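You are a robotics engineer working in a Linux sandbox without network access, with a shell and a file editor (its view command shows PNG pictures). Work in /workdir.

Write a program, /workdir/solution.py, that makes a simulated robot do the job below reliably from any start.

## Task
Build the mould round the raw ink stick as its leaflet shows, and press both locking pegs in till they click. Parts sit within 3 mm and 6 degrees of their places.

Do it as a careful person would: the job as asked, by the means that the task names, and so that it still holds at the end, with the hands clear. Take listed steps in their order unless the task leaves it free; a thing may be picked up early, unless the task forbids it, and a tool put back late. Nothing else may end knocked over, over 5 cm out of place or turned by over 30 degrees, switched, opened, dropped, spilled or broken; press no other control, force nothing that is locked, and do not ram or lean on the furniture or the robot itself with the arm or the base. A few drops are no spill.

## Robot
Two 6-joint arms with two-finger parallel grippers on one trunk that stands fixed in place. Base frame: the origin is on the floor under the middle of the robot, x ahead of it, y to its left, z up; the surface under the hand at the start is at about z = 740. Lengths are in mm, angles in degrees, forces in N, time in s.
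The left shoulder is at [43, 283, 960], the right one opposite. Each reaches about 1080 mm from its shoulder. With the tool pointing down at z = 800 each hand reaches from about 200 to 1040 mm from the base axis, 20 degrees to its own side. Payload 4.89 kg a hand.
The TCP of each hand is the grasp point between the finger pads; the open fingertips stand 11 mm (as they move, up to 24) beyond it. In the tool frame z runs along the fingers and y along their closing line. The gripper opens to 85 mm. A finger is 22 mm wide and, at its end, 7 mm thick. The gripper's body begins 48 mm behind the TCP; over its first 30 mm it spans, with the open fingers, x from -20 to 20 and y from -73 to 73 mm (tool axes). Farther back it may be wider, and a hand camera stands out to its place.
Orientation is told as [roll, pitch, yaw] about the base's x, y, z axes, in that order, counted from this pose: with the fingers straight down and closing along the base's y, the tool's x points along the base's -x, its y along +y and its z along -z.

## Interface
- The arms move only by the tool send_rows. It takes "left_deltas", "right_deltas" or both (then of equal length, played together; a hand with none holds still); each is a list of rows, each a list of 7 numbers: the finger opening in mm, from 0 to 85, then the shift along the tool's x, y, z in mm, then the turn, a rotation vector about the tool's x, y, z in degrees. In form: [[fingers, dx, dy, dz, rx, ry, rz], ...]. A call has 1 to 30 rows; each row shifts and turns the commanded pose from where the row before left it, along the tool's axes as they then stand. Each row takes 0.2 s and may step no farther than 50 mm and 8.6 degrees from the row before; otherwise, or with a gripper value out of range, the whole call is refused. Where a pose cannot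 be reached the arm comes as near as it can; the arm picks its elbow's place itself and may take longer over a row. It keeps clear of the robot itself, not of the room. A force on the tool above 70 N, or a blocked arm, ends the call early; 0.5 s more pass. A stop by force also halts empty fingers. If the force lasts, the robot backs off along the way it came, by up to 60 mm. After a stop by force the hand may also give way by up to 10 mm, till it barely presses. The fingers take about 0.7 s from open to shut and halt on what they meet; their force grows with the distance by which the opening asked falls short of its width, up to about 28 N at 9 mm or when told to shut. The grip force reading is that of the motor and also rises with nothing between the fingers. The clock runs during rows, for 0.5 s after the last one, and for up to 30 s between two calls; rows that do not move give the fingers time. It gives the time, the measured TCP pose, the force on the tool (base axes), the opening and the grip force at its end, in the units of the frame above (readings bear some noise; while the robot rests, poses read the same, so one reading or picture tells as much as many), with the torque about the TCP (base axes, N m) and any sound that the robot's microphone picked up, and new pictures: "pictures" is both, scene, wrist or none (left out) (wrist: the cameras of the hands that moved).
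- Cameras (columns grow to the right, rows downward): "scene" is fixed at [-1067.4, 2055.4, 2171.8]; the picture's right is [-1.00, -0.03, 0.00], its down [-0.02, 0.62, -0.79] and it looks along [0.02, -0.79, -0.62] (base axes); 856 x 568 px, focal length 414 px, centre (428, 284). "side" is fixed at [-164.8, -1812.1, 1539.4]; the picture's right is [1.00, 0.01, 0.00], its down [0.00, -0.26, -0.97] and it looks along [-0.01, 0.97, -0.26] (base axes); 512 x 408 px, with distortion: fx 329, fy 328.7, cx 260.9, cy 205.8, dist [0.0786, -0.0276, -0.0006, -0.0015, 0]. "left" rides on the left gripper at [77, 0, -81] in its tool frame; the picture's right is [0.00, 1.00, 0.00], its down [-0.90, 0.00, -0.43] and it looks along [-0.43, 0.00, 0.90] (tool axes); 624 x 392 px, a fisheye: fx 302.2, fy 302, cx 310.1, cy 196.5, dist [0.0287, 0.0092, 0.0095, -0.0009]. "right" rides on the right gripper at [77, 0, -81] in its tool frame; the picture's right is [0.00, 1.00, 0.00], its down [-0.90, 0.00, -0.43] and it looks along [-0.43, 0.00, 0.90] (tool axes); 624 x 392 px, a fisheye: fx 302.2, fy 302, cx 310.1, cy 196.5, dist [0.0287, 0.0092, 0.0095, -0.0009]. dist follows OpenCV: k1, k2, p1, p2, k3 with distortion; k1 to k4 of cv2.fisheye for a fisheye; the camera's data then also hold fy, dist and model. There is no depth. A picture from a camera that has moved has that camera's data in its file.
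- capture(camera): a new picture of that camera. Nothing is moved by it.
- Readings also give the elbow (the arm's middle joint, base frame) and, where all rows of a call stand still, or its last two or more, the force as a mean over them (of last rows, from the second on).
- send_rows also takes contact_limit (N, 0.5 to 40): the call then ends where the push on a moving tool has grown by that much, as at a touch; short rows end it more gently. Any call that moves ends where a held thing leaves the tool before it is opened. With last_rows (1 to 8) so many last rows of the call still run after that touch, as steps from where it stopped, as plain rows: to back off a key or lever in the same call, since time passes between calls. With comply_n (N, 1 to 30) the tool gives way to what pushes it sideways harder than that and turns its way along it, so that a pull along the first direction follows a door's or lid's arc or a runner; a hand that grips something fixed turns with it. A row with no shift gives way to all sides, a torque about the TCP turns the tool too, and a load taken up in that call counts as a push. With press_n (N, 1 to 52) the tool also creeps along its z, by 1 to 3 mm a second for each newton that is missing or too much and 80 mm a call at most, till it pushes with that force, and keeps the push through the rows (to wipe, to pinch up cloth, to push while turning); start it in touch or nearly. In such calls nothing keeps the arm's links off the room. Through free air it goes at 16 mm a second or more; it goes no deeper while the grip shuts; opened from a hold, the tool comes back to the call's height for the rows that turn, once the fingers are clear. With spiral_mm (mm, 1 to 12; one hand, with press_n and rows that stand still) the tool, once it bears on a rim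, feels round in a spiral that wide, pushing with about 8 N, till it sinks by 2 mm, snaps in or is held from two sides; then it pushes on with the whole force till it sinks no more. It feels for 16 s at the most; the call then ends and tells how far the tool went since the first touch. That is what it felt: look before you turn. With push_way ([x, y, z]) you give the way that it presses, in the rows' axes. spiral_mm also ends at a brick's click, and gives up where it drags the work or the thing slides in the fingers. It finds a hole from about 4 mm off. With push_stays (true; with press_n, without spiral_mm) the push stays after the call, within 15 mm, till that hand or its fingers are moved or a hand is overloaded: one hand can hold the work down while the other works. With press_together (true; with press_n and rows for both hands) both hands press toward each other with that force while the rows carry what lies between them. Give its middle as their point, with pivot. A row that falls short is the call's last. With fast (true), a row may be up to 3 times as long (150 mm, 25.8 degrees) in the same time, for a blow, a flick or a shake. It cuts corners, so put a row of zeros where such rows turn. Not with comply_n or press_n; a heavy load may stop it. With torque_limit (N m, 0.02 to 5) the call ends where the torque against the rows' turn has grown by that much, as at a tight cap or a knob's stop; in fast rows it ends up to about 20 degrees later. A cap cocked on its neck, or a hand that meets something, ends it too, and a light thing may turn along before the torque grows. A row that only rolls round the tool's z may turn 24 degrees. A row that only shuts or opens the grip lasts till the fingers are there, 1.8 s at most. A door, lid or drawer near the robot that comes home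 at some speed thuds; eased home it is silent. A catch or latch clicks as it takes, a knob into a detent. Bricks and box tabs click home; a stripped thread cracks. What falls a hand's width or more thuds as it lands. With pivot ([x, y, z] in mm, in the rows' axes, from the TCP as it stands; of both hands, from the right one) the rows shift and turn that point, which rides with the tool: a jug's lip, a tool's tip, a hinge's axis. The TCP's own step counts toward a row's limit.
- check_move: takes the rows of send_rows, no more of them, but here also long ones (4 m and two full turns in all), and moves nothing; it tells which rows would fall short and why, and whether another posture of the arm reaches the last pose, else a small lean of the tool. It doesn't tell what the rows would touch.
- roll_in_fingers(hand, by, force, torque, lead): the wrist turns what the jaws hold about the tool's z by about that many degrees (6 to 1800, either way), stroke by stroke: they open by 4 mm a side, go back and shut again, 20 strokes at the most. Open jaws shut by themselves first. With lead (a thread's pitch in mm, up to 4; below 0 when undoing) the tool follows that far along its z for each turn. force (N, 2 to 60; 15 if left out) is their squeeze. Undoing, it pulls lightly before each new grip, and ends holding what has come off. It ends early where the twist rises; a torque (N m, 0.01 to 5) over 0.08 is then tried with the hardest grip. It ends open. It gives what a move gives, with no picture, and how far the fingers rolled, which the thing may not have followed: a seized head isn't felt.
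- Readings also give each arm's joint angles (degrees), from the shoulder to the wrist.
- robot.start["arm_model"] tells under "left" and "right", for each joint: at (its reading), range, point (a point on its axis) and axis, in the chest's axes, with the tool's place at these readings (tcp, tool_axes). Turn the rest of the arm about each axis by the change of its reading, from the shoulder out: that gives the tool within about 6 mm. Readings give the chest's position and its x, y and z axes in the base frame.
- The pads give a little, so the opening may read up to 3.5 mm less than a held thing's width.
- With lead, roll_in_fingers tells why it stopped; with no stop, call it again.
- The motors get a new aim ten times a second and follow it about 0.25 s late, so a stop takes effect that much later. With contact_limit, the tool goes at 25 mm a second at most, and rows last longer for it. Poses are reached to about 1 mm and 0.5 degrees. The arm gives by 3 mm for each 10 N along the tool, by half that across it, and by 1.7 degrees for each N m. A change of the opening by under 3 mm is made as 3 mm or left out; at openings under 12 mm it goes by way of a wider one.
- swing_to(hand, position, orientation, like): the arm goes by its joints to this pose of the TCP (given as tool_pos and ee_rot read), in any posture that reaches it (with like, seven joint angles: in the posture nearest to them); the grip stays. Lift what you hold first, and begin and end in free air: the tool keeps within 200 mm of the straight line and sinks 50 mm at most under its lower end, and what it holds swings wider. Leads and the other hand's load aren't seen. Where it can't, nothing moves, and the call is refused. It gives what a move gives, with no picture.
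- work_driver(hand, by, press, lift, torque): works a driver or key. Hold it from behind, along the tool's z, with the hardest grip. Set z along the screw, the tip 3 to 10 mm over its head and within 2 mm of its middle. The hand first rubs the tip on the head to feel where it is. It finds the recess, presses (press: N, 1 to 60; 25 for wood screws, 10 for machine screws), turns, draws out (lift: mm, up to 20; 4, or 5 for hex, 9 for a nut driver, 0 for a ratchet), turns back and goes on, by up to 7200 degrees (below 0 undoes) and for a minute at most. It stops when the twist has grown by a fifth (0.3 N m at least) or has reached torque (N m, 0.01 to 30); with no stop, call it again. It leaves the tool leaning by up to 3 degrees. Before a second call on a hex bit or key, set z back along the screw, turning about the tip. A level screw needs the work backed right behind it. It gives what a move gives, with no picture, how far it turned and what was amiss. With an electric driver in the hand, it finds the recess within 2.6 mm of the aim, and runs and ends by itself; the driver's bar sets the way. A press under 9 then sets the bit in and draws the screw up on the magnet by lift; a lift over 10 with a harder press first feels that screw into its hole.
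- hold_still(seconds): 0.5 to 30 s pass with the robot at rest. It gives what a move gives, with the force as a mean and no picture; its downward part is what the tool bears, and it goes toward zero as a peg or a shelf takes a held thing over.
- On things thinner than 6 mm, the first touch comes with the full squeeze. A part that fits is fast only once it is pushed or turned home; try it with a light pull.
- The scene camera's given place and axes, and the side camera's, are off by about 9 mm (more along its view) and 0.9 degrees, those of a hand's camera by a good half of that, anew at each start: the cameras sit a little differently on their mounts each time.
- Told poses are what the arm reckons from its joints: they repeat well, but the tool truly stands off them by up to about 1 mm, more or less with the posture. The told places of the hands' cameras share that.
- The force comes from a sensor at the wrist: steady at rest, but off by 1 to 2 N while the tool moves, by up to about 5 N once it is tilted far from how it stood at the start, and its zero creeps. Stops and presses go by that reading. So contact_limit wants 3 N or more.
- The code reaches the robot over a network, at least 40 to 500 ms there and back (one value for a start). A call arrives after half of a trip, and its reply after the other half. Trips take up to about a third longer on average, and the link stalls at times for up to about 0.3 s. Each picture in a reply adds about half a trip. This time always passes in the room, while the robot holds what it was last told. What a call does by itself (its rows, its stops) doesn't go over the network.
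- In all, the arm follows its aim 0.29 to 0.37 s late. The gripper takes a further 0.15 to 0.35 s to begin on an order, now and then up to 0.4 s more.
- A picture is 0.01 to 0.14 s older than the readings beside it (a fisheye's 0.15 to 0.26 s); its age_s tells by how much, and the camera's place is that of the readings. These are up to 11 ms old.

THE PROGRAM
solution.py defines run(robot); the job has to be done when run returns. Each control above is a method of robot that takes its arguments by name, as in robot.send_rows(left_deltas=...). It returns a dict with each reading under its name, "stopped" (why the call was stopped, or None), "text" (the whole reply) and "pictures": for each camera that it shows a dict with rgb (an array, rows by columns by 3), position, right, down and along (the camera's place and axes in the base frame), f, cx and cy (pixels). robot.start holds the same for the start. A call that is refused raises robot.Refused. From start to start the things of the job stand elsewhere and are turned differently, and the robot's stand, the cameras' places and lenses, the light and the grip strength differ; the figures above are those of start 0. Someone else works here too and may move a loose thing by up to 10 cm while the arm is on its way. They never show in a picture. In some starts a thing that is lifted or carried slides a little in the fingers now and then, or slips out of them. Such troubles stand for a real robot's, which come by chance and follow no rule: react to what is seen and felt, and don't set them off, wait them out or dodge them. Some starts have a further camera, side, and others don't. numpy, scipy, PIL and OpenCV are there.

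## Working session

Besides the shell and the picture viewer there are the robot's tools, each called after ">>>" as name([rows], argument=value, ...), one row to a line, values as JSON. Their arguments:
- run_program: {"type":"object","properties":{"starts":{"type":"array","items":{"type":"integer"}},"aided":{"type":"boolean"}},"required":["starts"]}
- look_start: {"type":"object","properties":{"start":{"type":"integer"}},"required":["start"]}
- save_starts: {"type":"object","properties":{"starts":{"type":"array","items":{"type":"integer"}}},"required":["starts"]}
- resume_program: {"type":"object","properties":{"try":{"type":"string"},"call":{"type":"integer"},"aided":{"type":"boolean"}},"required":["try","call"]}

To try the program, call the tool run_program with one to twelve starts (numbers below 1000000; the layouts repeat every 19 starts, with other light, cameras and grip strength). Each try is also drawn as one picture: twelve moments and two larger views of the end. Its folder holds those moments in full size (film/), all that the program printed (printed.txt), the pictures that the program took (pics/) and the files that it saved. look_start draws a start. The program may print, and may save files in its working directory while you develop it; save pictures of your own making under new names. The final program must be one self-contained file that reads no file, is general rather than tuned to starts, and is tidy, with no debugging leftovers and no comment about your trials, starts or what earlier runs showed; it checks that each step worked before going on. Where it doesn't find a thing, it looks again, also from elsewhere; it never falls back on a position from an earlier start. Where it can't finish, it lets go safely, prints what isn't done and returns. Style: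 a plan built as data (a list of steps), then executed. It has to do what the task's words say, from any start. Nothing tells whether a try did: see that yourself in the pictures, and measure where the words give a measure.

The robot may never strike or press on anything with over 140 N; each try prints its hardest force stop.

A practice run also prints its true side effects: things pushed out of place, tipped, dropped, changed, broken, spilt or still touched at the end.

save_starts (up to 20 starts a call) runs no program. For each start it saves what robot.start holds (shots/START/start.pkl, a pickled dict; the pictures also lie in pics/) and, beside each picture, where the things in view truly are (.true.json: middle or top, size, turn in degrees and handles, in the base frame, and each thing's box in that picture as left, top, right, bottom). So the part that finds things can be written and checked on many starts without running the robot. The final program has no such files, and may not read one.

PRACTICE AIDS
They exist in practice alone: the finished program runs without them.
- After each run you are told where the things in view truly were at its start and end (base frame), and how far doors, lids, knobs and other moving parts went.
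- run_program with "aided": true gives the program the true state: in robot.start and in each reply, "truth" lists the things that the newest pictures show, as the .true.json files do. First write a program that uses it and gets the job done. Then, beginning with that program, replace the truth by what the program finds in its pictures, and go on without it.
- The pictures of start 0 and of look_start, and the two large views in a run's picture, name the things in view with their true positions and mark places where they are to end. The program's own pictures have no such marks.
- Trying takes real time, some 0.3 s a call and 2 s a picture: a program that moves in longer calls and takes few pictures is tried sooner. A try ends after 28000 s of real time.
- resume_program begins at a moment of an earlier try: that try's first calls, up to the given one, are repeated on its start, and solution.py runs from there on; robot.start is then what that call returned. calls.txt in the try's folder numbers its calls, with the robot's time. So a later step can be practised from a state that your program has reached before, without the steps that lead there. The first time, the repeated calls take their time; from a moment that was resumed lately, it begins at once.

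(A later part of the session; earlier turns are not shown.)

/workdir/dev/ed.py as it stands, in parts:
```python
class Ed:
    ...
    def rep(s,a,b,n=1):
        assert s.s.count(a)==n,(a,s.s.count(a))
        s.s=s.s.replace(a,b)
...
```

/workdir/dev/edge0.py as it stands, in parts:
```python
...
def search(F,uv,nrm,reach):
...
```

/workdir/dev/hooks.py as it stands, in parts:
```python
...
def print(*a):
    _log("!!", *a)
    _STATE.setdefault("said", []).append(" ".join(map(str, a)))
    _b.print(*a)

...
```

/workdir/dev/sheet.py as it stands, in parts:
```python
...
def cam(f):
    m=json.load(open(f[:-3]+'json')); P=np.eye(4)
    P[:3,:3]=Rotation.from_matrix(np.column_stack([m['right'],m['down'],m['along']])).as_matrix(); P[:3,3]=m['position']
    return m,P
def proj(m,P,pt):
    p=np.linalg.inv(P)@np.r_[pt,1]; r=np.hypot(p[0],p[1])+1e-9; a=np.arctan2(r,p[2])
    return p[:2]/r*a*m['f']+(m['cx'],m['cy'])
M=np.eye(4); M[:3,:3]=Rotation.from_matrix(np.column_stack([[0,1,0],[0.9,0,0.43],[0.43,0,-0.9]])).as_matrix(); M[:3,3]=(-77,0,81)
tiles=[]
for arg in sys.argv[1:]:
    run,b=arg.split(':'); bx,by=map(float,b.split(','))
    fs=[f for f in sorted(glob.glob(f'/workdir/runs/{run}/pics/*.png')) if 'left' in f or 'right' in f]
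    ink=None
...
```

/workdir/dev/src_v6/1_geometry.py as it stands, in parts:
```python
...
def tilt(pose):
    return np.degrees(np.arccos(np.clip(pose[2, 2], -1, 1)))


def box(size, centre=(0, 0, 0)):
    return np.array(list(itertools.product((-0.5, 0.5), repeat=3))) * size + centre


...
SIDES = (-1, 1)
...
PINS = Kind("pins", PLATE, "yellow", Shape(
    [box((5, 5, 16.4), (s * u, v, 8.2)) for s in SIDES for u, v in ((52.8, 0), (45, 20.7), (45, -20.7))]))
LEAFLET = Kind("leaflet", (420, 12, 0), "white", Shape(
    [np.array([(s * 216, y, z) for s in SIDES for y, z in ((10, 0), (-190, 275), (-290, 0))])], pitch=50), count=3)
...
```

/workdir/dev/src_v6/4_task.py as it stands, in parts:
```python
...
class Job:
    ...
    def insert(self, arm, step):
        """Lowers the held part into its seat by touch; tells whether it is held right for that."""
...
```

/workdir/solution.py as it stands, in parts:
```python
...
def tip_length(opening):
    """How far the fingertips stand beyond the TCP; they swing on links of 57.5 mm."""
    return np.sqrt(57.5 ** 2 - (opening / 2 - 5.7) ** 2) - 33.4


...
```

View /workdir/view/v.png

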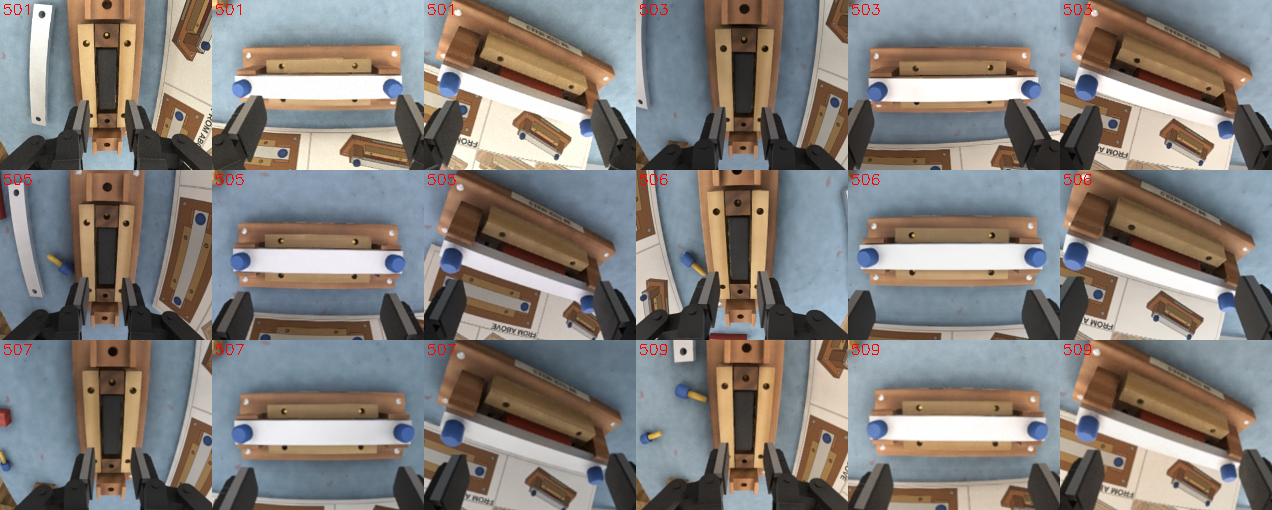

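>>> run_program(starts=[510,511,512,513,514,515,516,517,518])

```text
start 510: the program ran to its end; ended at 718 s after 276 calls; force stops 0; side effects: none; picture: runs/028_start510/film.png
truly, at the start (base frame, mm): carved die middle [541.0, 204.0, 746.0], turned 120.0 degrees; end block middle [773.0, -150.0, 754.0], turned 24.0 degrees; side cheek middle [691.0, -267.0, 754.0], turned -174.0 degrees; end block middle [496.0, 112.0, 754.0], turned -171.0 degrees; side cheek middle [665.0, -386.0, 754.0], turned 31.0 degrees; raw ink stick middle [504.0, -180.0, 746.0], turned 111.0 degrees; red pressing block middle [729.0, 136.0, 749.0], turned -113.0 degrees; mould yoke middle [602.0, -86.0, 746.0], turned 70.0 degrees; blue locking peg middle [493.0, -31.0, 749.0], turned -169.0 degrees; blue locking peg middle [480.0, -321.0, 749.0], turned -123.0 degrees; peg holder middle [567.0, -298.0, 756.0], turned -90.0 degrees; brass brush cap middle [620.0, 385.0, 761.0], turned -90.0 degrees; cork stopper middle [697.0, 387.0, 751.0], turned -90.0 degrees; mould leaflet middle [907.0, -126.0, 873.0], turned -91.0 degrees; pocket brush middle [539.0, 435.0, 752.0], turned 0.0 degrees; brush rest middle [540.0, 450.0, 746.0], turned -90.0 degrees
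truly, at the end (base frame, mm): carved die middle [697.0, -100.0, 766.0], turned 90.0 degrees; end block middle [697.0, -47.0, 774.0], turned -90.0 degrees; side cheek middle [718.0, -100.0, 774.0], turned -90.0 degrees; end block middle [697.0, -153.0, 774.0], turned -180.0 degrees; side cheek middle [676.0, -99.0, 774.0], turned -90.0 degrees; raw ink stick middle [698.0, -100.0, 778.0], turned 90.0 degrees; red pressing block middle [697.0, -99.0, 793.0], turned 90.0 degrees; mould yoke middle [697.0, -100.0, 809.0], turned 90.0 degrees; blue locking peg middle [697.0, -183.0, 811.0], turned -168.0 degrees; blue locking peg middle [697.0, -17.0, 811.0], turned -155.0 degrees; pocket brush middle [539.0, 435.0, 752.0], turned 0.0 degrees; brush rest middle [540.0, 450.0, 746.0], turned -90.0 degrees; white mixing dish middle [620.0, 462.0, 749.0], turned -90.0 degrees; brass brush cap middle [620.0, 385.0, 761.0], turned -90.0 degrees; peg holder middle [567.0, -298.0, 756.0], turned -90.0 degrees; paint block middle [662.0, 630.0, 753.0], turned -90.0 degrees
lay the carved die between the pins: the carved die slipped from the fingers

start 511: the program ran to its end; ended at 797 s after 283 calls; force stops 0; side effects: none; picture: runs/028_start511/film.png
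truly, at the start (base frame, mm): carved die middle [932.0, 219.0, 746.0], turned -167.0 degrees; end block middle [662.0, 83.0, 754.0], turned 43.0 degrees; side cheek middle [870.0, -121.0, 754.0], turned 94.0 degrees; end block middle [593.0, 102.0, 754.0], turned 146.0 degrees; side cheek middle [820.0, -343.0, 754.0], turned 176.0 degrees; raw ink stick middle [674.0, 167.0, 746.0], turned 92.0 degrees; red pressing block middle [799.0, 141.0, 749.0], turned -121.0 degrees; mould yoke middle [645.0, -32.0, 746.0], turned -134.0 degrees; blue locking peg middle [856.0, -27.0, 749.0], turned -11.0 degrees; blue locking peg middle [812.0, -203.0, 749.0], turned -152.0 degrees; peg holder middle [667.0, -248.0, 756.0], turned -90.0 degrees; brass brush cap middle [720.0, 435.0, 761.0], turned -90.0 degrees; pocket brush middle [639.0, 485.0, 752.0], turned 0.0 degrees; brush rest middle [640.0, 500.0, 746.0], turned -90.0 degrees; cork stopper middle [797.0, 437.0, 751.0], turned -90.0 degrees; white mixing dish middle [720.0, 512.0, 749.0], turned -90.0 degrees
truly, at the end (base frame, mm): carved die middle [797.0, -49.0, 766.0], turned 90.0 degrees; end block middle [797.0, 4.0, 774.0], turned 0.0 degrees; side cheek middle [818.0, -50.0, 774.0], turned 90.0 degrees; side cheek middle [776.0, -49.0, 774.0], turned 90.0 degrees; raw ink stick middle [797.0, -50.0, 778.0], turned 90.0 degrees; red pressing block middle [798.0, -50.0, 793.0], turned 90.0 degrees; mould yoke middle [797.0, -50.0, 809.0], turned -90.0 degrees; blue locking peg middle [797.0, 33.0, 811.0], turned -168.0 degrees; blue locking peg middle [797.0, -133.0, 811.0], turned 164.0 degrees; pocket brush middle [639.0, 485.0, 752.0], turned 0.0 degrees; brush rest middle [640.0, 500.0, 746.0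], turned -90.0 degrees; blue-bound cane middle [625.0, -755.0, 755.0], turned -179.0 degrees; brass brush cap middle [720.0, 435.0, 761.0], turned -90.0 degrees; white mixing dish middle [720.0, 512.0, 749.0], turned -90.0 degrees; white-bound cane middle [671.0, -755.0, 755.0], turned -179.0 degrees

start 512: the program ran to its end; ended at 861 s after 299 calls; force stops 0; side effects: none; picture: runs/028_start512/film.png
truly, at the start (base frame, mm): carved die middle [622.0, 20.0, 746.0], turned 83.0 degrees; end block middle [780.0, 283.0, 754.0], turned 101.0 degrees; side cheek middle [798.0, -273.0, 754.0], turned -99.0 degrees; end block middle [771.0, 115.0, 754.0], turned 11.0 degrees; side cheek middle [651.0, -224.0, 754.0], turned 61.0 degrees; raw ink stick middle [603.0, 392.0, 746.0], turned 74.0 degrees; red pressing block middle [639.0, 293.0, 749.0], turned 18.0 degrees; mould yoke middle [554.0, 37.0, 746.0], turned 83.0 degrees; blue locking peg middle [485.0, -111.0, 750.0], turned -174.0 degrees; blue locking peg middle [715.0, -114.0, 749.0], turned 95.0 degrees; peg holder middle [567.0, -148.0, 756.0], turned -90.0 degrees; mould leaflet middle [903.0, 37.0, 873.0], turned -88.0 degrees; brass brush cap middle [620.0, 535.0, 761.0], turned -90.0 degrees; cork stopper middle [697.0, 537.0, 751.0], turned -90.0 degrees
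truly, at the end (base frame, mm): carved die middle [697.0, 50.0, 766.0], turned 90.0 degrees; end block middle [697.0, 103.0, 774.0], turned -90.0 degrees; side cheek middle [676.0, 50.0, 774.0], turned -90.0 degrees; end block middle [697.0, -3.0, 774.0], turned -90.0 degrees; side cheek middle [718.0, 50.0, 774.0], turned 90.0 degrees; raw ink stick middle [697.0, 50.0, 778.0], turned 90.0 degrees; red pressing block middle [697.0, 50.0, 793.0], turned -90.0 degrees; mould yoke middle [697.0, 50.0, 809.0], turned 90.0 degrees; blue locking peg middle [697.0, -33.0, 811.0], turned 151.0 degrees; blue locking peg middle [697.0, 133.0, 811.0], turned 176.0 degrees; pocket brush middle [539.0, 585.0, 752.0], turned 0.0 degrees; brush rest middle [540.0, 600.0, 746.0], turned -90.0 degrees; blue-bound cane middle [525.0, -655.0, 755.0], turned -179.0 degrees; white-bound cane middle [571.0, -655.0, 755.0], turned -179.0 degrees; cane rest middle [592.0, -655.0, 746.0], turned -90.0 degrees; white mixing dish middle [620.0, 612.0, 749.0], turned -90.0 degrees
put in the ink stick: the ink stick does not lie as it did
put in the pressing block: the pressing block slipped from the fingers

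start 513: the program ran to its end; ended at 689 s after 261 calls; force stops 0; side effects: none; picture: runs/028_start513/film.png
truly, at the start (base frame, mm): carved die middle [740.0, 258.0, 746.0], turned -124.0 degrees; end block middle [722.0, 367.0, 754.0], turned -42.0 degrees; side cheek middle [720.0, -196.0, 754.0], turned -179.0 degrees; end block middle [825.0, -39.0, 754.0], turned -19.0 degrees; side cheek middle [762.0, -116.0, 754.0], turned 157.0 degrees; raw ink stick middle [569.0, 162.0, 746.0], turned 92.0 degrees; red pressing block middle [596.0, 257.0, 749.0], turned -31.0 degrees; mould yoke middle [663.0, 83.0, 746.0], turned 105.0 degrees; blue locking peg middle [593.0, -236.0, 749.0], turned -179.0 degrees; blue locking peg middle [554.0, -26.0, 749.0], turned 117.0 degrees; peg holder middle [617.0, -148.0, 756.0], turned -90.0 degrees; brass brush cap middle [670.0, 535.0, 761.0], turned -90.0 degrees
truly, at the end (base frame, mm): carved die middle [747.0, 50.0, 766.0], turned -90.0 degrees; end block middle [747.0, -3.0, 774.0], turned 90.0 degrees; side cheek middle [768.0, 50.0, 774.0], turned 90.0 degrees; end block middle [747.0, 103.0, 774.0], turned -91.0 degrees; side cheek middle [726.0, 50.0, 774.0], turned -90.0 degrees; raw ink stick middle [748.0, 51.0, 778.0], turned 90.0 degrees; red pressing block middle [747.0, 51.0, 793.0], turned -90.0 degrees; mould yoke middle [747.0, 50.0, 809.0], turned -90.0 degrees; blue locking peg middle [747.0, 133.0, 811.0], turned -169.0 degrees; blue locking peg middle [747.0, -33.0, 811.0], turned -94.0 degrees; pocket brush middle [589.0, 585.0, 752.0], turned 0.0 degrees; blue-bound cane middle [575.0, -655.0, 755.0], turned -179.0 degrees; brush rest middle [590.0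, 600.0, 746.0], turned -90.0 degrees; white-bound cane middle [621.0, -655.0, 755.0], turned -179.0 degrees; brass brush cap middle [670.0, 535.0, 761.0], turned -90.0 degrees; cane rest middle [642.0, -655.0, 746.0], turned -90.0 degrees
stick the first peg in: the locking peg does not lie as it did

start 514: the program ran to its end; ended at 786 s after 276 calls; force stops 0; side effects: none; picture: runs/028_start514/film.png
truly, at the start (base frame, mm): carved die middle [617.0, 249.0, 746.0], turned -67.0 degrees; end block middle [601.0, 29.0, 754.0], turned -156.0 degrees; side cheek middle [550.0, -144.0, 754.0], turned 175.0 degrees; end block middle [506.0, 217.0, 754.0], turned -63.0 degrees; side cheek middle [717.0, -295.0, 754.0], turned 2.0 degrees; raw ink stick middle [764.0, -11.0, 746.0], turned 104.0 degrees; red pressing block middle [545.0, -33.0, 749.0], turned 15.0 degrees; mould yoke middle [492.0, -276.0, 746.0], turned 85.0 degrees; blue locking peg middle [519.0, 130.0, 749.0], turned 139.0 degrees; blue locking peg middle [615.0, -362.0, 749.0], turned 82.0 degrees; peg holder middle [567.0, -298.0, 756.0], turned -90.0 degrees; brass brush cap middle [620.0, 385.0, 761.0], turned -90.0 degrees; pocket brush middle [539.0, 435.0, 752.0], turned 0.0 degrees; brush rest middle [540.0, 450.0, 746.0], turned -90.0 degrees; cork stopper middle [697.0, 387.0, 751.0], turned -90.0 degrees; white mixing dish middle [620.0, 462.0, 749.0], turned -90.0 degrees
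truly, at the end (base frame, mm): carved die middle [697.0, -100.0, 766.0], turned 90.0 degrees; end block middle [697.0, -47.0, 774.0], turned 180.0 degrees; side cheek middle [718.0, -100.0, 774.0], turned -90.0 degrees; end block middle [697.0, -153.0, 774.0], turned -90.0 degrees; side cheek middle [676.0, -100.0, 774.0], turned 90.0 degrees; red pressing block middle [698.0, -99.0, 793.0], turned -90.0 degrees; mould yoke middle [697.0, -100.0, 809.0], turned 90.0 degrees; blue locking peg middle [697.0, -183.0, 811.0], turned 169.0 degrees; blue locking peg middle [697.0, -17.0, 811.0], turned 179.0 degrees; white mixing dish middle [620.0, 462.0, 749.0], turned -90.0 degrees; brass brush cap middle [620.0, 385.0, 761.0], turned -90.0 degrees; peg holder middle [567.0, -298.0, 756.0], turned -90.0 degrees; paint block middle [662.0, 630.0, 753.0], turned -90.0 degrees; blue-bound cane middle [525.0, -805.0, 755.0], turned -179.0 degrees; teal water pot middle [697.0, 465.0, 761.0], turned -90.0 degrees; white-bound cane middle [571.0, -805.0, 755.0], turned -179.0 degrees
set the second end block: the end block does not lie as it did
lay the yoke on the posts: the yoke does not lie as it did

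start 515: the program ran to its end; ended at 827 s after 286 calls; force stops 0; side effects: none; picture: runs/028_start515/film.png
truly, at the start (base frame, mm): carved die middle [596.0, 198.0, 746.0], turned -158.0 degrees; end block middle [716.0, 195.0, 754.0], turned -169.0 degrees; side cheek middle [750.0, -159.0, 754.0], turned 93.0 degrees; end block middle [644.0, 349.0, 754.0], turned 43.0 degrees; side cheek middle [657.0, -256.0, 754.0], turned 49.0 degrees; raw ink stick middle [516.0, 288.0, 746.0], turned 48.0 degrees; red pressing block middle [784.0, 370.0, 749.0], turned 12.0 degrees; mould yoke middle [554.0, 70.0, 746.0], turned -157.0 degrees; blue locking peg middle [638.0, 290.0, 749.0], turned -173.0 degrees; blue locking peg middle [678.0, -117.0, 749.0], turned -63.0 degrees; brass brush cap middle [620.0, 535.0, 761.0], turned -90.0 degrees; cork stopper middle [697.0, 537.0, 751.0], turned -90.0 degrees; peg holder middle [567.0, -148.0, 756.0], turned -90.0 degrees; teal water pot middle [697.0, 615.0, 761.0], turned -90.0 degrees; pocket brush middle [539.0, 585.0, 752.0], turned 0.0 degrees; white mixing dish middle [620.0, 612.0, 749.0], turned -90.0 degrees
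truly, at the end (base frame, mm): carved die middle [697.0, 50.0, 766.0], turned 90.0 degrees; end block middle [697.0, -3.0, 774.0], turned 180.0 degrees; side cheek middle [676.0, 51.0, 774.0], turned 90.0 degrees; end block middle [697.0, 103.0, 774.0], turned 0.0 degrees; side cheek middle [718.0, 50.0, 774.0], turned 90.0 degrees; raw ink stick middle [698.0, 50.0, 778.0], turned 90.0 degrees; red pressing block middle [697.0, 50.0, 793.0], turned 90.0 degrees; mould yoke middle [697.0, 50.0, 809.0], turned 90.0 degrees; blue locking peg middle [697.0, 133.0, 811.0], turned -179.0 degrees; blue locking peg middle [697.0, -33.0, 811.0], turned -145.0 degrees; pocket brush middle [539.0, 585.0, 752.0], turned 0.0 degrees; brush rest middle [540.0, 600.0, 746.0], turned -90.0 degrees; blue-bound cane middle [525.0, -655.0, 755.0], turned -179.0 degrees; white-bound cane middle [571.0, -655.0, 755.0], turned -179.0 degrees; cane rest middle [592.0, -655.0, 746.0], turned -90.0 degrees; white mixing dish middle [620.0, 612.0, 749.0], turned -90.0 degrees

start 516: the program ran to its end; ended at 745 s after 273 calls; force stops 0; side effects: none; picture: runs/028_start516/film.png
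truly, at the start (base frame, mm): carved die middle [679.0, 339.0, 746.0], turned 40.0 degrees; end block middle [530.0, 227.0, 754.0], turned 111.0 degrees; side cheek middle [740.0, -293.0, 754.0], turned -49.0 degrees; end block middle [476.0, 5.0, 754.0], turned -178.0 degrees; side cheek middle [725.0, -179.0, 754.0], turned -29.0 degrees; raw ink stick middle [529.0, 165.0, 746.0], turned 13.0 degrees; red pressing block middle [734.0, 187.0, 749.0], turned -89.0 degrees; mould yoke middle [600.0, 121.0, 746.0], turned 89.0 degrees; blue locking peg middle [542.0, -57.0, 749.0], turned 179.0 degrees; blue locking peg middle [510.0, -298.0, 749.0], turned -163.0 degrees; peg holder middle [567.0, -198.0, 756.0], turned -90.0 degrees; brass brush cap middle [620.0, 485.0, 761.0], turned -90.0 degrees; cork stopper middle [697.0, 487.0, 751.0], turned -90.0 degrees; mould leaflet middle [906.0, -17.0, 873.0], turned -91.0 degrees; pocket brush middle [539.0, 535.0, 752.0], turned 0.0 degrees; brush rest middle [540.0, 550.0, 746.0], turned -90.0 degrees
truly, at the end (base frame, mm): end block middle [697.0, 53.0, 774.0], turned 90.0 degrees; side cheek middle [676.0, 0.0, 774.0], turned -90.0 degrees; end block middle [697.0, -53.0, 774.0], turned 180.0 degrees; side cheek middle [718.0, 0.0, 774.0], turned -90.0 degrees; red pressing block middle [698.0, 0.0, 793.0], turned -90.0 degrees; mould yoke middle [697.0, 0.0, 809.0], turned 90.0 degrees; blue locking peg middle [697.0, 83.0, 811.0], turned -170.0 degrees; blue locking peg middle [697.0, -83.0, 811.0], turned 162.0 degrees; pocket brush middle [539.0, 535.0, 752.0], turned 0.0 degrees; brush rest middle [540.0, 550.0, 746.0], turned -90.0 degrees; blue-bound cane middle [525.0, -705.0, 755.0], turned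 -179.0 degrees; white mixing dish middle [620.0, 562.0, 749.0], turned -90.0 degrees; white-bound cane middle [571.0, -705.0, 755.0], turned -179.0 degrees; cane rest middle [592.0, -705.0, 746.0], turned -90.0 degrees; red-bound cane middle [617.0, -705.0, 755.0], turned -179.0 degrees; teal water pot middle [697.0, 565.0, 761.0], turned -90.0 degrees

start 517: the program ran to its end; ended at 699 s after 270 calls; force stops 0; side effects: none; picture: runs/028_start517/film.png
truly, at the start (base frame, mm): carved die middle [799.0, 251.0, 746.0], turned 121.0 degrees; end block middle [719.0, 329.0, 754.0], turned -174.0 degrees; side cheek middle [791.0, -134.0, 754.0], turned 110.0 degrees; end block middle [647.0, 263.0, 754.0], turned -117.0 degrees; side cheek middle [772.0, -235.0, 754.0], turned -177.0 degrees; raw ink stick middle [676.0, 399.0, 746.0], turned 122.0 degrees; red pressing block middle [724.0, 226.0, 749.0], turned -65.0 degrees; mould yoke middle [587.0, 129.0, 746.0], turned 44.0 degrees; blue locking peg middle [561.0, -6.0, 749.0], turned -139.0 degrees; blue locking peg middle [827.0, 41.0, 749.0], turned -169.0 degrees; brass brush cap middle [670.0, 535.0, 761.0], turned -90.0 degrees; peg holder middle [617.0, -148.0, 756.0], turned -90.0 degrees; cork stopper middle [747.0, 537.0, 751.0], turned -90.0 degrees; pocket brush middle [589.0, 585.0, 752.0], turned 0.0 degrees; brush rest middle [590.0, 600.0, 746.0], turned -90.0 degrees; white mixing dish middle [670.0, 612.0, 749.0], turned -90.0 degrees
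truly, at the end (base frame, mm): carved die middle [747.0, 50.0, 766.0], turned 90.0 degrees; end block middle [747.0, -3.0, 774.0], turned 90.0 degrees; side cheek middle [726.0, 50.0, 774.0], turned 90.0 degrees; end block middle [747.0, 103.0, 774.0], turned 180.0 degrees; side cheek middle [768.0, 50.0, 774.0], turned 90.0 degrees; raw ink stick middle [747.0, 50.0, 778.0], turned 89.0 degrees; red pressing block middle [748.0, 50.0, 793.0], turned 90.0 degrees; mould yoke middle [747.0, 50.0, 809.0], turned 90.0 degrees; blue locking peg middle [747.0, -33.0, 811.0], turned -169.0 degrees; blue locking peg middle [747.0, 133.0, 811.0], turned -174.0 degrees; pocket brush middle [589.0, 585.0, 752.0], turned 0.0 degrees; blue-bound cane middle [575.0, -655.0, 755.0], turned -179.0 degrees; brush rest middle [590.0, 600.0, 746.0], turned -90.0 degrees; white-bound cane middle [621.0, -655.0, 755.0], turned -179.0 degrees; brass brush cap middle [670.0, 535.0, 761.0], turned -90.0 degrees; cane rest middle [642.0, -655.0, 746.0], turned -90.0 degrees

start 518: the program ran to its end; ended at 767 s after 277 calls; force stops 0; side effects: none; picture: runs/028_start518/film.png
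truly, at the start (base frame, mm): carved die middle [571.0, 216.0, 746.0], turned 38.0 degrees; end block middle [818.0, -34.0, 754.0], turned -35.0 degrees; side cheek middle [740.0, -147.0, 754.0], turned 2.0 degrees; end block middle [545.0, 80.0, 754.0], turned -139.0 degrees; side cheek middle [814.0, -262.0, 754.0], turned 174.0 degrees; raw ink stick middle [733.0, 292.0, 746.0], turned -67.0 degrees; red pressing block middle [799.0, 237.0, 749.0], turned -89.0 degrees; mould yoke middle [624.0, -2.0, 746.0], turned -99.0 degrees; blue locking peg middle [662.0, 210.0, 749.0], turned 97.0 degrees; blue locking peg middle [712.0, -260.0, 749.0], turned -56.0 degrees; peg holder middle [617.0, -198.0, 756.0], turned -90.0 degrees; brass brush cap middle [670.0, 485.0, 761.0], turned -90.0 degrees
truly, at the end (base frame, mm): carved die middle [747.0, 0.0, 766.0], turned 90.0 degrees; end block middle [747.0, 53.0, 774.0], turned 90.0 degrees; side cheek middle [726.0, 0.0, 774.0], turned -90.0 degrees; end block middle [747.0, -52.0, 774.0], turned -89.0 degrees; side cheek middle [768.0, 0.0, 774.0], turned 90.0 degrees; raw ink stick middle [747.0, 0.0, 778.0], turned -90.0 degrees; red pressing block middle [747.0, 0.0, 793.0], turned -90.0 degrees; mould yoke middle [747.0, 0.0, 809.0], turned -90.0 degrees; blue locking peg middle [747.0, 83.0, 811.0], turned 169.0 degrees; blue locking peg middle [747.0, -83.0, 811.0], turned 179.0 degrees; pocket brush middle [589.0, 535.0, 752.0], turned 0.0 degrees; brush rest middle [590.0, 550.0, 746.0], turned -90.0 degrees; blue-bound cane middle [575.0, -705.0, 755.0], turned -179.0 degrees; brass brush cap middle [670.0, 485.0, 761.0], turned -90.0 degrees; white mixing dish middle [670.0, 562.0, 749.0], turned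 -90.0 degrees; white-bound cane middle [621.0, -705.0, 755.0], turned -179.0 degrees
put in the pressing block: the pressing block does not lie as it did
```

```bash
cd /workdir && python3 dev/sheet.py 028_start511:797,-50 028_start514:697,-100 028_start516:697,0 028_start510:697,-100 && python3 - <<'E'
import sys,glob,json,cv2,numpy as np
sys.argv=['x']; src=open('dev/sheet.py').read().split('tiles=[]')[0]; exec(src)
def hands(run):
    out=[]
    for f in sorted(glob.glob(f'runs/{run}/pics/*.png')):
        if 'left' in f or 'right' in f:
            m,P=cam(f); out.append((f,m,P,P@np.linalg.inv(M)))
    return out
# the die in 516 just after it was let go
h=[x for x in hands('028_start516') if np.hypot(x[3][0,3]-697,x[3][1,3])<8 and 850<x[3][2,3]<875][0]
u=proj(h[1],h[2],(697,0,770)); t=cv2.warpAffine(cv2.imread(h[0]),np.array([[1,0,212-u[0]],[0,1,130-u[1]]]),(424,260))
v=cv2.imread('view/v.png'); pad=np.zeros((260,v.shape[1],3),np.uint8); pad[:,:424]=t; cv2.imwrite('view/v.png',np.vstack([v,pad]))
# low looks at parts on the table: where the hand was
for run in '027_start503 027_start504 027_start507 027_start508 028_start512 028_start513 028_start514 028_start518'.split():
    pts=[]
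    for f,m,P,H in hands(run):
        p=tuple(H[:2,3].round().astype(int).tolist())
        if H[2,3]<805 and (not pts or np.hypot(*np.subtract(p,pts[-1]))>6): pts.append(p)
    print(run[-3:],pts)
# calls between two captures round each press (a second push is made only where no click was heard)
for d in sorted(glob.glob('runs/02[78]_*')):
    kinds=[l.split()[-1] for l in open(d+'/calls.txt')]; ts=[float(l.split()[1]) for l in open(d+'/calls.txt')]
    dur=np.diff(ts,prepend=0); gaps=[]; cur=[]
    for k,x in zip(kinds,dur):
        if k=='capture': gaps.append(cur); cur=[]
        else: cur.append(round(float(x)))
    print(d[-3:],[g for g in gaps[-18:] if len(g)>=5 and sum(4<=x<=9 for x in g)>=2][-2:])
E
```

```text
028_start511 base fit 0.94 ink score 0.67 off [-0.5 -1.9  0.5]
028_start514 base fit 0.80 ink score 0.96 off [-0.2 -0.1  0.1]
028_start516 base fit 0.95 ink score 0.77 off [-0.3 -0.8 -0.6]
028_start510 base fit 0.96 ink score 0.66 off [-0.8 -1.1  0. ]
503 [(570, 301), (697, 100), (690, 409), (597, 116), (676, -67), (553, -213), (556, 392), (722, 303), (538, 134), (794, -145), (546, 86), (859, -182)]
504 [(669, 306), (747, -50), (701, 199), (613, 188), (550, -242), (747, -257), (576, 26), (766, 314), (658, 50), (634, -335), (763, -302)]
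507 [(580, 384), (698, 50), (507, 111), (825, 373), (792, -193), (590, 76), (768, 236), (500, 55), (621, 241), (578, 163), (496, -23), (484, -155)]
508 [(567, 314), (697, 50), (756, 219), (681, 258), (573, -3), (766, -38), (738, 329), (506, 56), (518, -17), (553, 150), (615, 52), (516, 64), (627, -247)]
512 [(619, -4), (697, 26), (771, 114), (780, 283), (652, -225), (798, -271), (603, 391), (692, 383), (640, 292), (678, 275), (607, 220), (602, 210), (555, 36), (483, -87), (715, -137)]
513 [(741, 258), (747, 50), (723, 367), (825, -39), (720, -196), (762, -116), (568, 162), (595, 256), (662, 83), (565, -50), (577, 28), (593, -262)]
514 [(617, 250), (697, -100), (506, 218), (682, 45), (549, -143), (718, -295), (766, -12), (545, -34), (492, -277), (534, 150), (613, -387)]
518 [(571, 217), (747, 1), (544, 81), (817, -34), (816, -263), (741, -148), (733, 292), (799, 237), (848, 268), (624, -2), (705, -251), (576, 58), (686, 214)]
500 [[4, 4, 7, 3, 6], [7, 6, 4, 7, 3, 3]]
501 [[3, 5, 2, 4, 5, 8, 2], [5, 4, 7, 3, 4]]
502 [[3, 5, 3, 4, 8, 4], [4, 4, 7, 3, 3]]
503 [[4, 4, 7, 3, 6], [4, 4, 7, 3, 3]]
504 [[4, 4, 7, 3, 6, 8, 2], [4, 4, 7, 3, 3]]
505 [[2, 5, 2, 4, 4], [4, 4, 7, 3, 3]]
506 [[3, 5, 2, 4, 4], [4, 5, 7, 3, 3]]
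507 [[4, 4, 7, 3, 6], [4, 4, 7, 3, 3]]
508 [[4, 4, 7, 3, 6, 6], [4, 4, 7, 3, 3]]
509 [[5, 4, 7, 3, 7, 8, 2], [5, 5, 7, 3, 4]]
510 [[2, 5, 2, 4, 4], [4, 4, 7, 3, 3]]
511 [[3, 5, 2, 4, 6], [4, 4, 7, 3, 4]]
512 [[5, 4, 7, 3, 6, 6], [4, 4, 7, 3, 3]]
513 [[4, 4, 7, 3, 6, 5], [4, 4, 7, 3, 3]]
514 [[4, 4, 7, 3, 7, 6], [4, 4, 7, 3, 3]]
515 [[4, 4, 7, 3, 6, 5], [4, 4, 7, 3, 3]]
516 [[4, 4, 7, 3, 6], [4, 4, 7, 3, 3]]
517 [[2, 5, 2, 4, 4], [4, 4, 7, 3, 3]]
518 [[4, 4, 7, 3, 6, 6], [4, 4, 7, 3, 3]]
```

View /workdir/view/v.png

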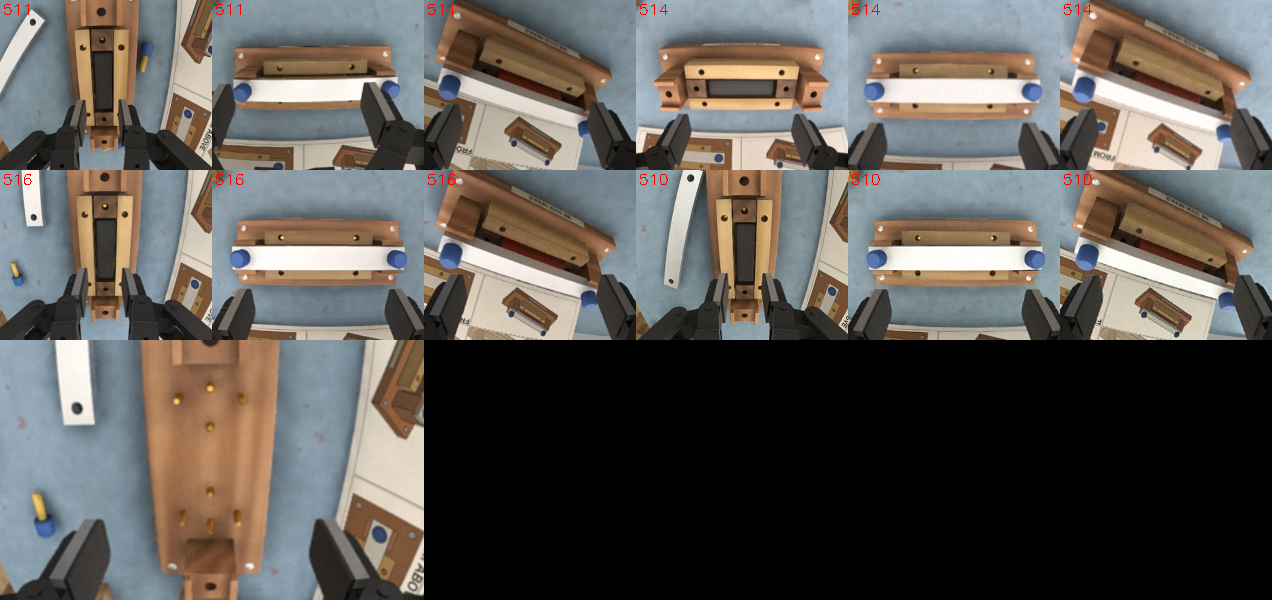

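```bash
cd /workdir && grep -n "25\b.*pin\|pin" dev/src_v1/*.py dev/src_v2/*.py dev/src_v4/*.py dev/lib*.py 2>/dev/null | grep -i "pins\b" | cut -c1-200 | head; python3 - <<'E'
import sys,glob,json,cv2,numpy as np
sys.argv=['x']; src=open('dev/sheet.py').read().split('tiles=[]')[0]; exec(src)
H=[]
for f in sorted(glob.glob('runs/028_start516/pics/*.png')):
    if 'left' in f or 'right' in f:
        m,P=cam(f); H.append((f,m,P,P@np.linalg.inv(M)))
tiles=[]
def crop(h,k,pt=(697,0,768)):
    u=proj(h[1],h[2],pt); return cv2.warpAffine(cv2.imread(h[0]),np.array([[k,0,212-k*u[0]],[0,k,150-k*u[1]]]),(424,300),flags=cv2.INTER_CUBIC)
near=[h for h in H if np.hypot(h[3][0,3]-697,h[3][1,3])<8 and 850<h[3][2,3]<875]
print([h[0][-14:] for h in near])
obl=[h for h in H[:22] if S.tilt(h[3])>20]
tiles=[crop(obl[0],2.2),crop(obl[1],2.2),crop([h for h in near if int(h[0].split('/')[-1][:3])>50][0],1.3)]
cv2.imwrite('view/v.png',np.hstack(tiles))
E
```

```text
dev/src_v1/1_geometry.py:188:PINS = Kind("pins", PLATE, "yellow", Shape(
dev/src_v1/4_task.py:17:    Step("fit", "lay the carved die on its pins", DIE, (0, 0, 6), [(0, 0, 15)]),
dev/src_v2/1_geometry.py:215:PINS = Kind("pins", PLATE, "yellow", Shape(
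dev/src_v2/4_task.py:19:    Step("fit", "lay the carved die on its pins", DIE, (0, 0, 6), [(0, 0, 15)]),
dev/src_v2/4_task.py:108:        pins = [Thing(PINS, arm.base)] if arm.base is not None else []
dev/src_v2/4_task.py:109:        return [thing for thing in self.fixtures(arm) + pins + self.fallen + self.loose if thing is not without]
dev/src_v4/1_geometry.py:217:PINS = Kind("pins", PLATE, "yellow", Shape(
dev/src_v4/4_task.py:19:    Step("fit", "lay the carved die on its pins", DIE, (0, 0, 6), [(0, 0, 15)]),
dev/src_v4/4_task.py:112:        pins = [Thing(PINS, arm.base)] if arm.base is not None else []
dev/src_v4/4_task.py:113:        return [thing for thing in self.fixtures(arm) + pins + self.fallen + self.loose if thing is not without]
['/023_right.png', '/026_right.png', 's/046_left.png', 's/049_left.png', 's/080_left.png', '/188_right.png', 's/208_left.png', 's/231_left.png', 's/240_left.png']
```

View /workdir/view/v.png

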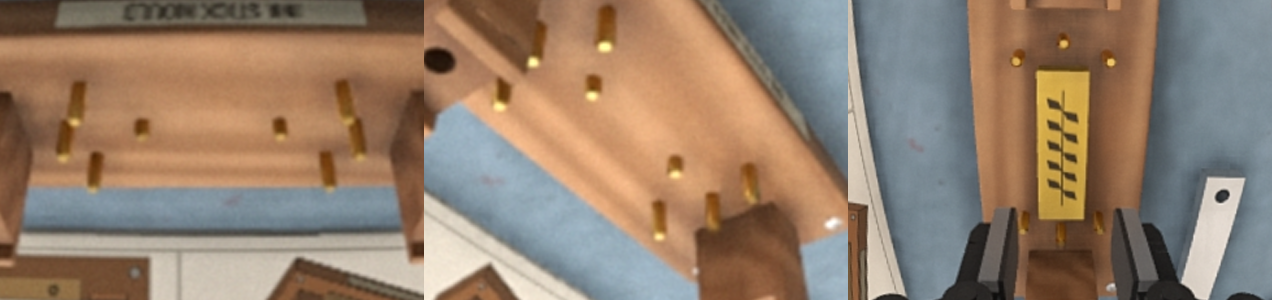

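```bash
cd /workdir && python3 - <<'E'
import re,glob,numpy as np
touch,home,snap=[],[],[]
for f in sorted(glob.glob('runs/0[12]*/log.txt')):
    if int(f.split('/')[1][:3])<19: continue
    L=open(f).read().split('\n')
    for i,l in enumerate(L):
        if "'contact_limit': 38" in l:
            z=lambda s: eval(re.search(r' at (\[.*?\])',s)[1])[2]
            home.append(z(l)); touch.append(z(L[i-1])); snap.append('snap' in l or 'click' in l)
print(len(home),'presses, click heard in',sum(snap)); print('touch z',np.percentile(touch,[0,50,100]),'home z',np.percentile(home,[0,5,50,95,100]))
import solution as S; print('expected home z',760+51+22+S.tip_length(0))
E
rm -rf __pycache__; grep -n -A22 "def press" src/4_task.py
```

```text
70 presses, click heard in 70
touch z [865.5 866.6 867.7] home z [854.8   855.5   856.2   856.855 857.2  ]
expected home z 856.8167807552994
580:    def press(self, step):
581-        """Pushes a peg home with the shut fingertips."""
582-        top = np.add(step.seat, (0, 0, PEG.size[0] / 2 + tip_length(SHUT)))
583-        ways = [(arm, arm.base @ frame(top, (0, 0, yaw))) for arm in self.arms for yaw in (-90, 0, 180)]
584-        arm, hand = best((min(self.ease(arm, hand, carried(hand)), EASY) + 0.1 * (arm is self.arm), (arm, hand))
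585-                         for arm, hand in ways)
586-        self.use(arm)
587-        arm.asked = SHUT
588-        self.travel(arm, raised(hand, 24))
589-        for _ in range(2):
590-            arm.feel([(0, 0, -26)], limit=4)
591-            arm.feel([(0, 0, -27)], limit=38, step=0.9)
592-            height, clicked = arm.pose[2, 3] - hand[2, 3], "snap" in arm.heard or "click" in arm.heard
593-            arm.move(raised(hand, 24), step=8)
594-            if clicked:
595-                break
596-        if abs(height) > 3:
597-            raise Setback("the peg did not go home")
598-        for fitted, part in self.seated.items():
599-            if fitted.seat == step.seat:
600-                part.pose = seat_poses(fitted, np.eye(4))[0]
601-
602-    def inspect(self, _):
```

```bash
cd /workdir && python3 - <<'E'
import sys; sys.path.insert(0,'dev')
from ed import Ed
with Ed('src/1_geometry.py') as rep:
    rep('''    [box((5, 5, 16.4), (s * u, v, 8.2)) for s in SIDES for u, v in ((52.8, 0), (45, 20.7), (45, -20.7))]))
''','''    [box((5, 5, height), (s * u, v, height / 2)) for s in SIDES
     for u, v, height in ((25, 0, 7), (52.8, 0, 16.4), (45, 20.7, 16.4), (45, -20.7, 16.4))]))
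''')
with Ed('src/4_task.py') as rep:
    rep("lay the carved die between the pins","lay the carved die on its pins")
    rep('''        if abs(height) > 3:
''','''        if not -3 < height < (3 if clicked else 1):
''')
    rep('''"""Pushes a peg home with the shut fingertips."""''','''"""Pushes a peg home with the shut fingertips, and checks the click and the depth."""''')
E
rm -rf dev/__pycache__; ./build.sh final; python3 dev/unused.py; awk 'length>120' solution.py; cp -r src dev/src_v7; cp solution.py dev/final_v7.py; md5sum solution.py
```

```text
1660 solution.py
unused def run
ac361937e4042ffd21e509becdce118f  solution.py
```

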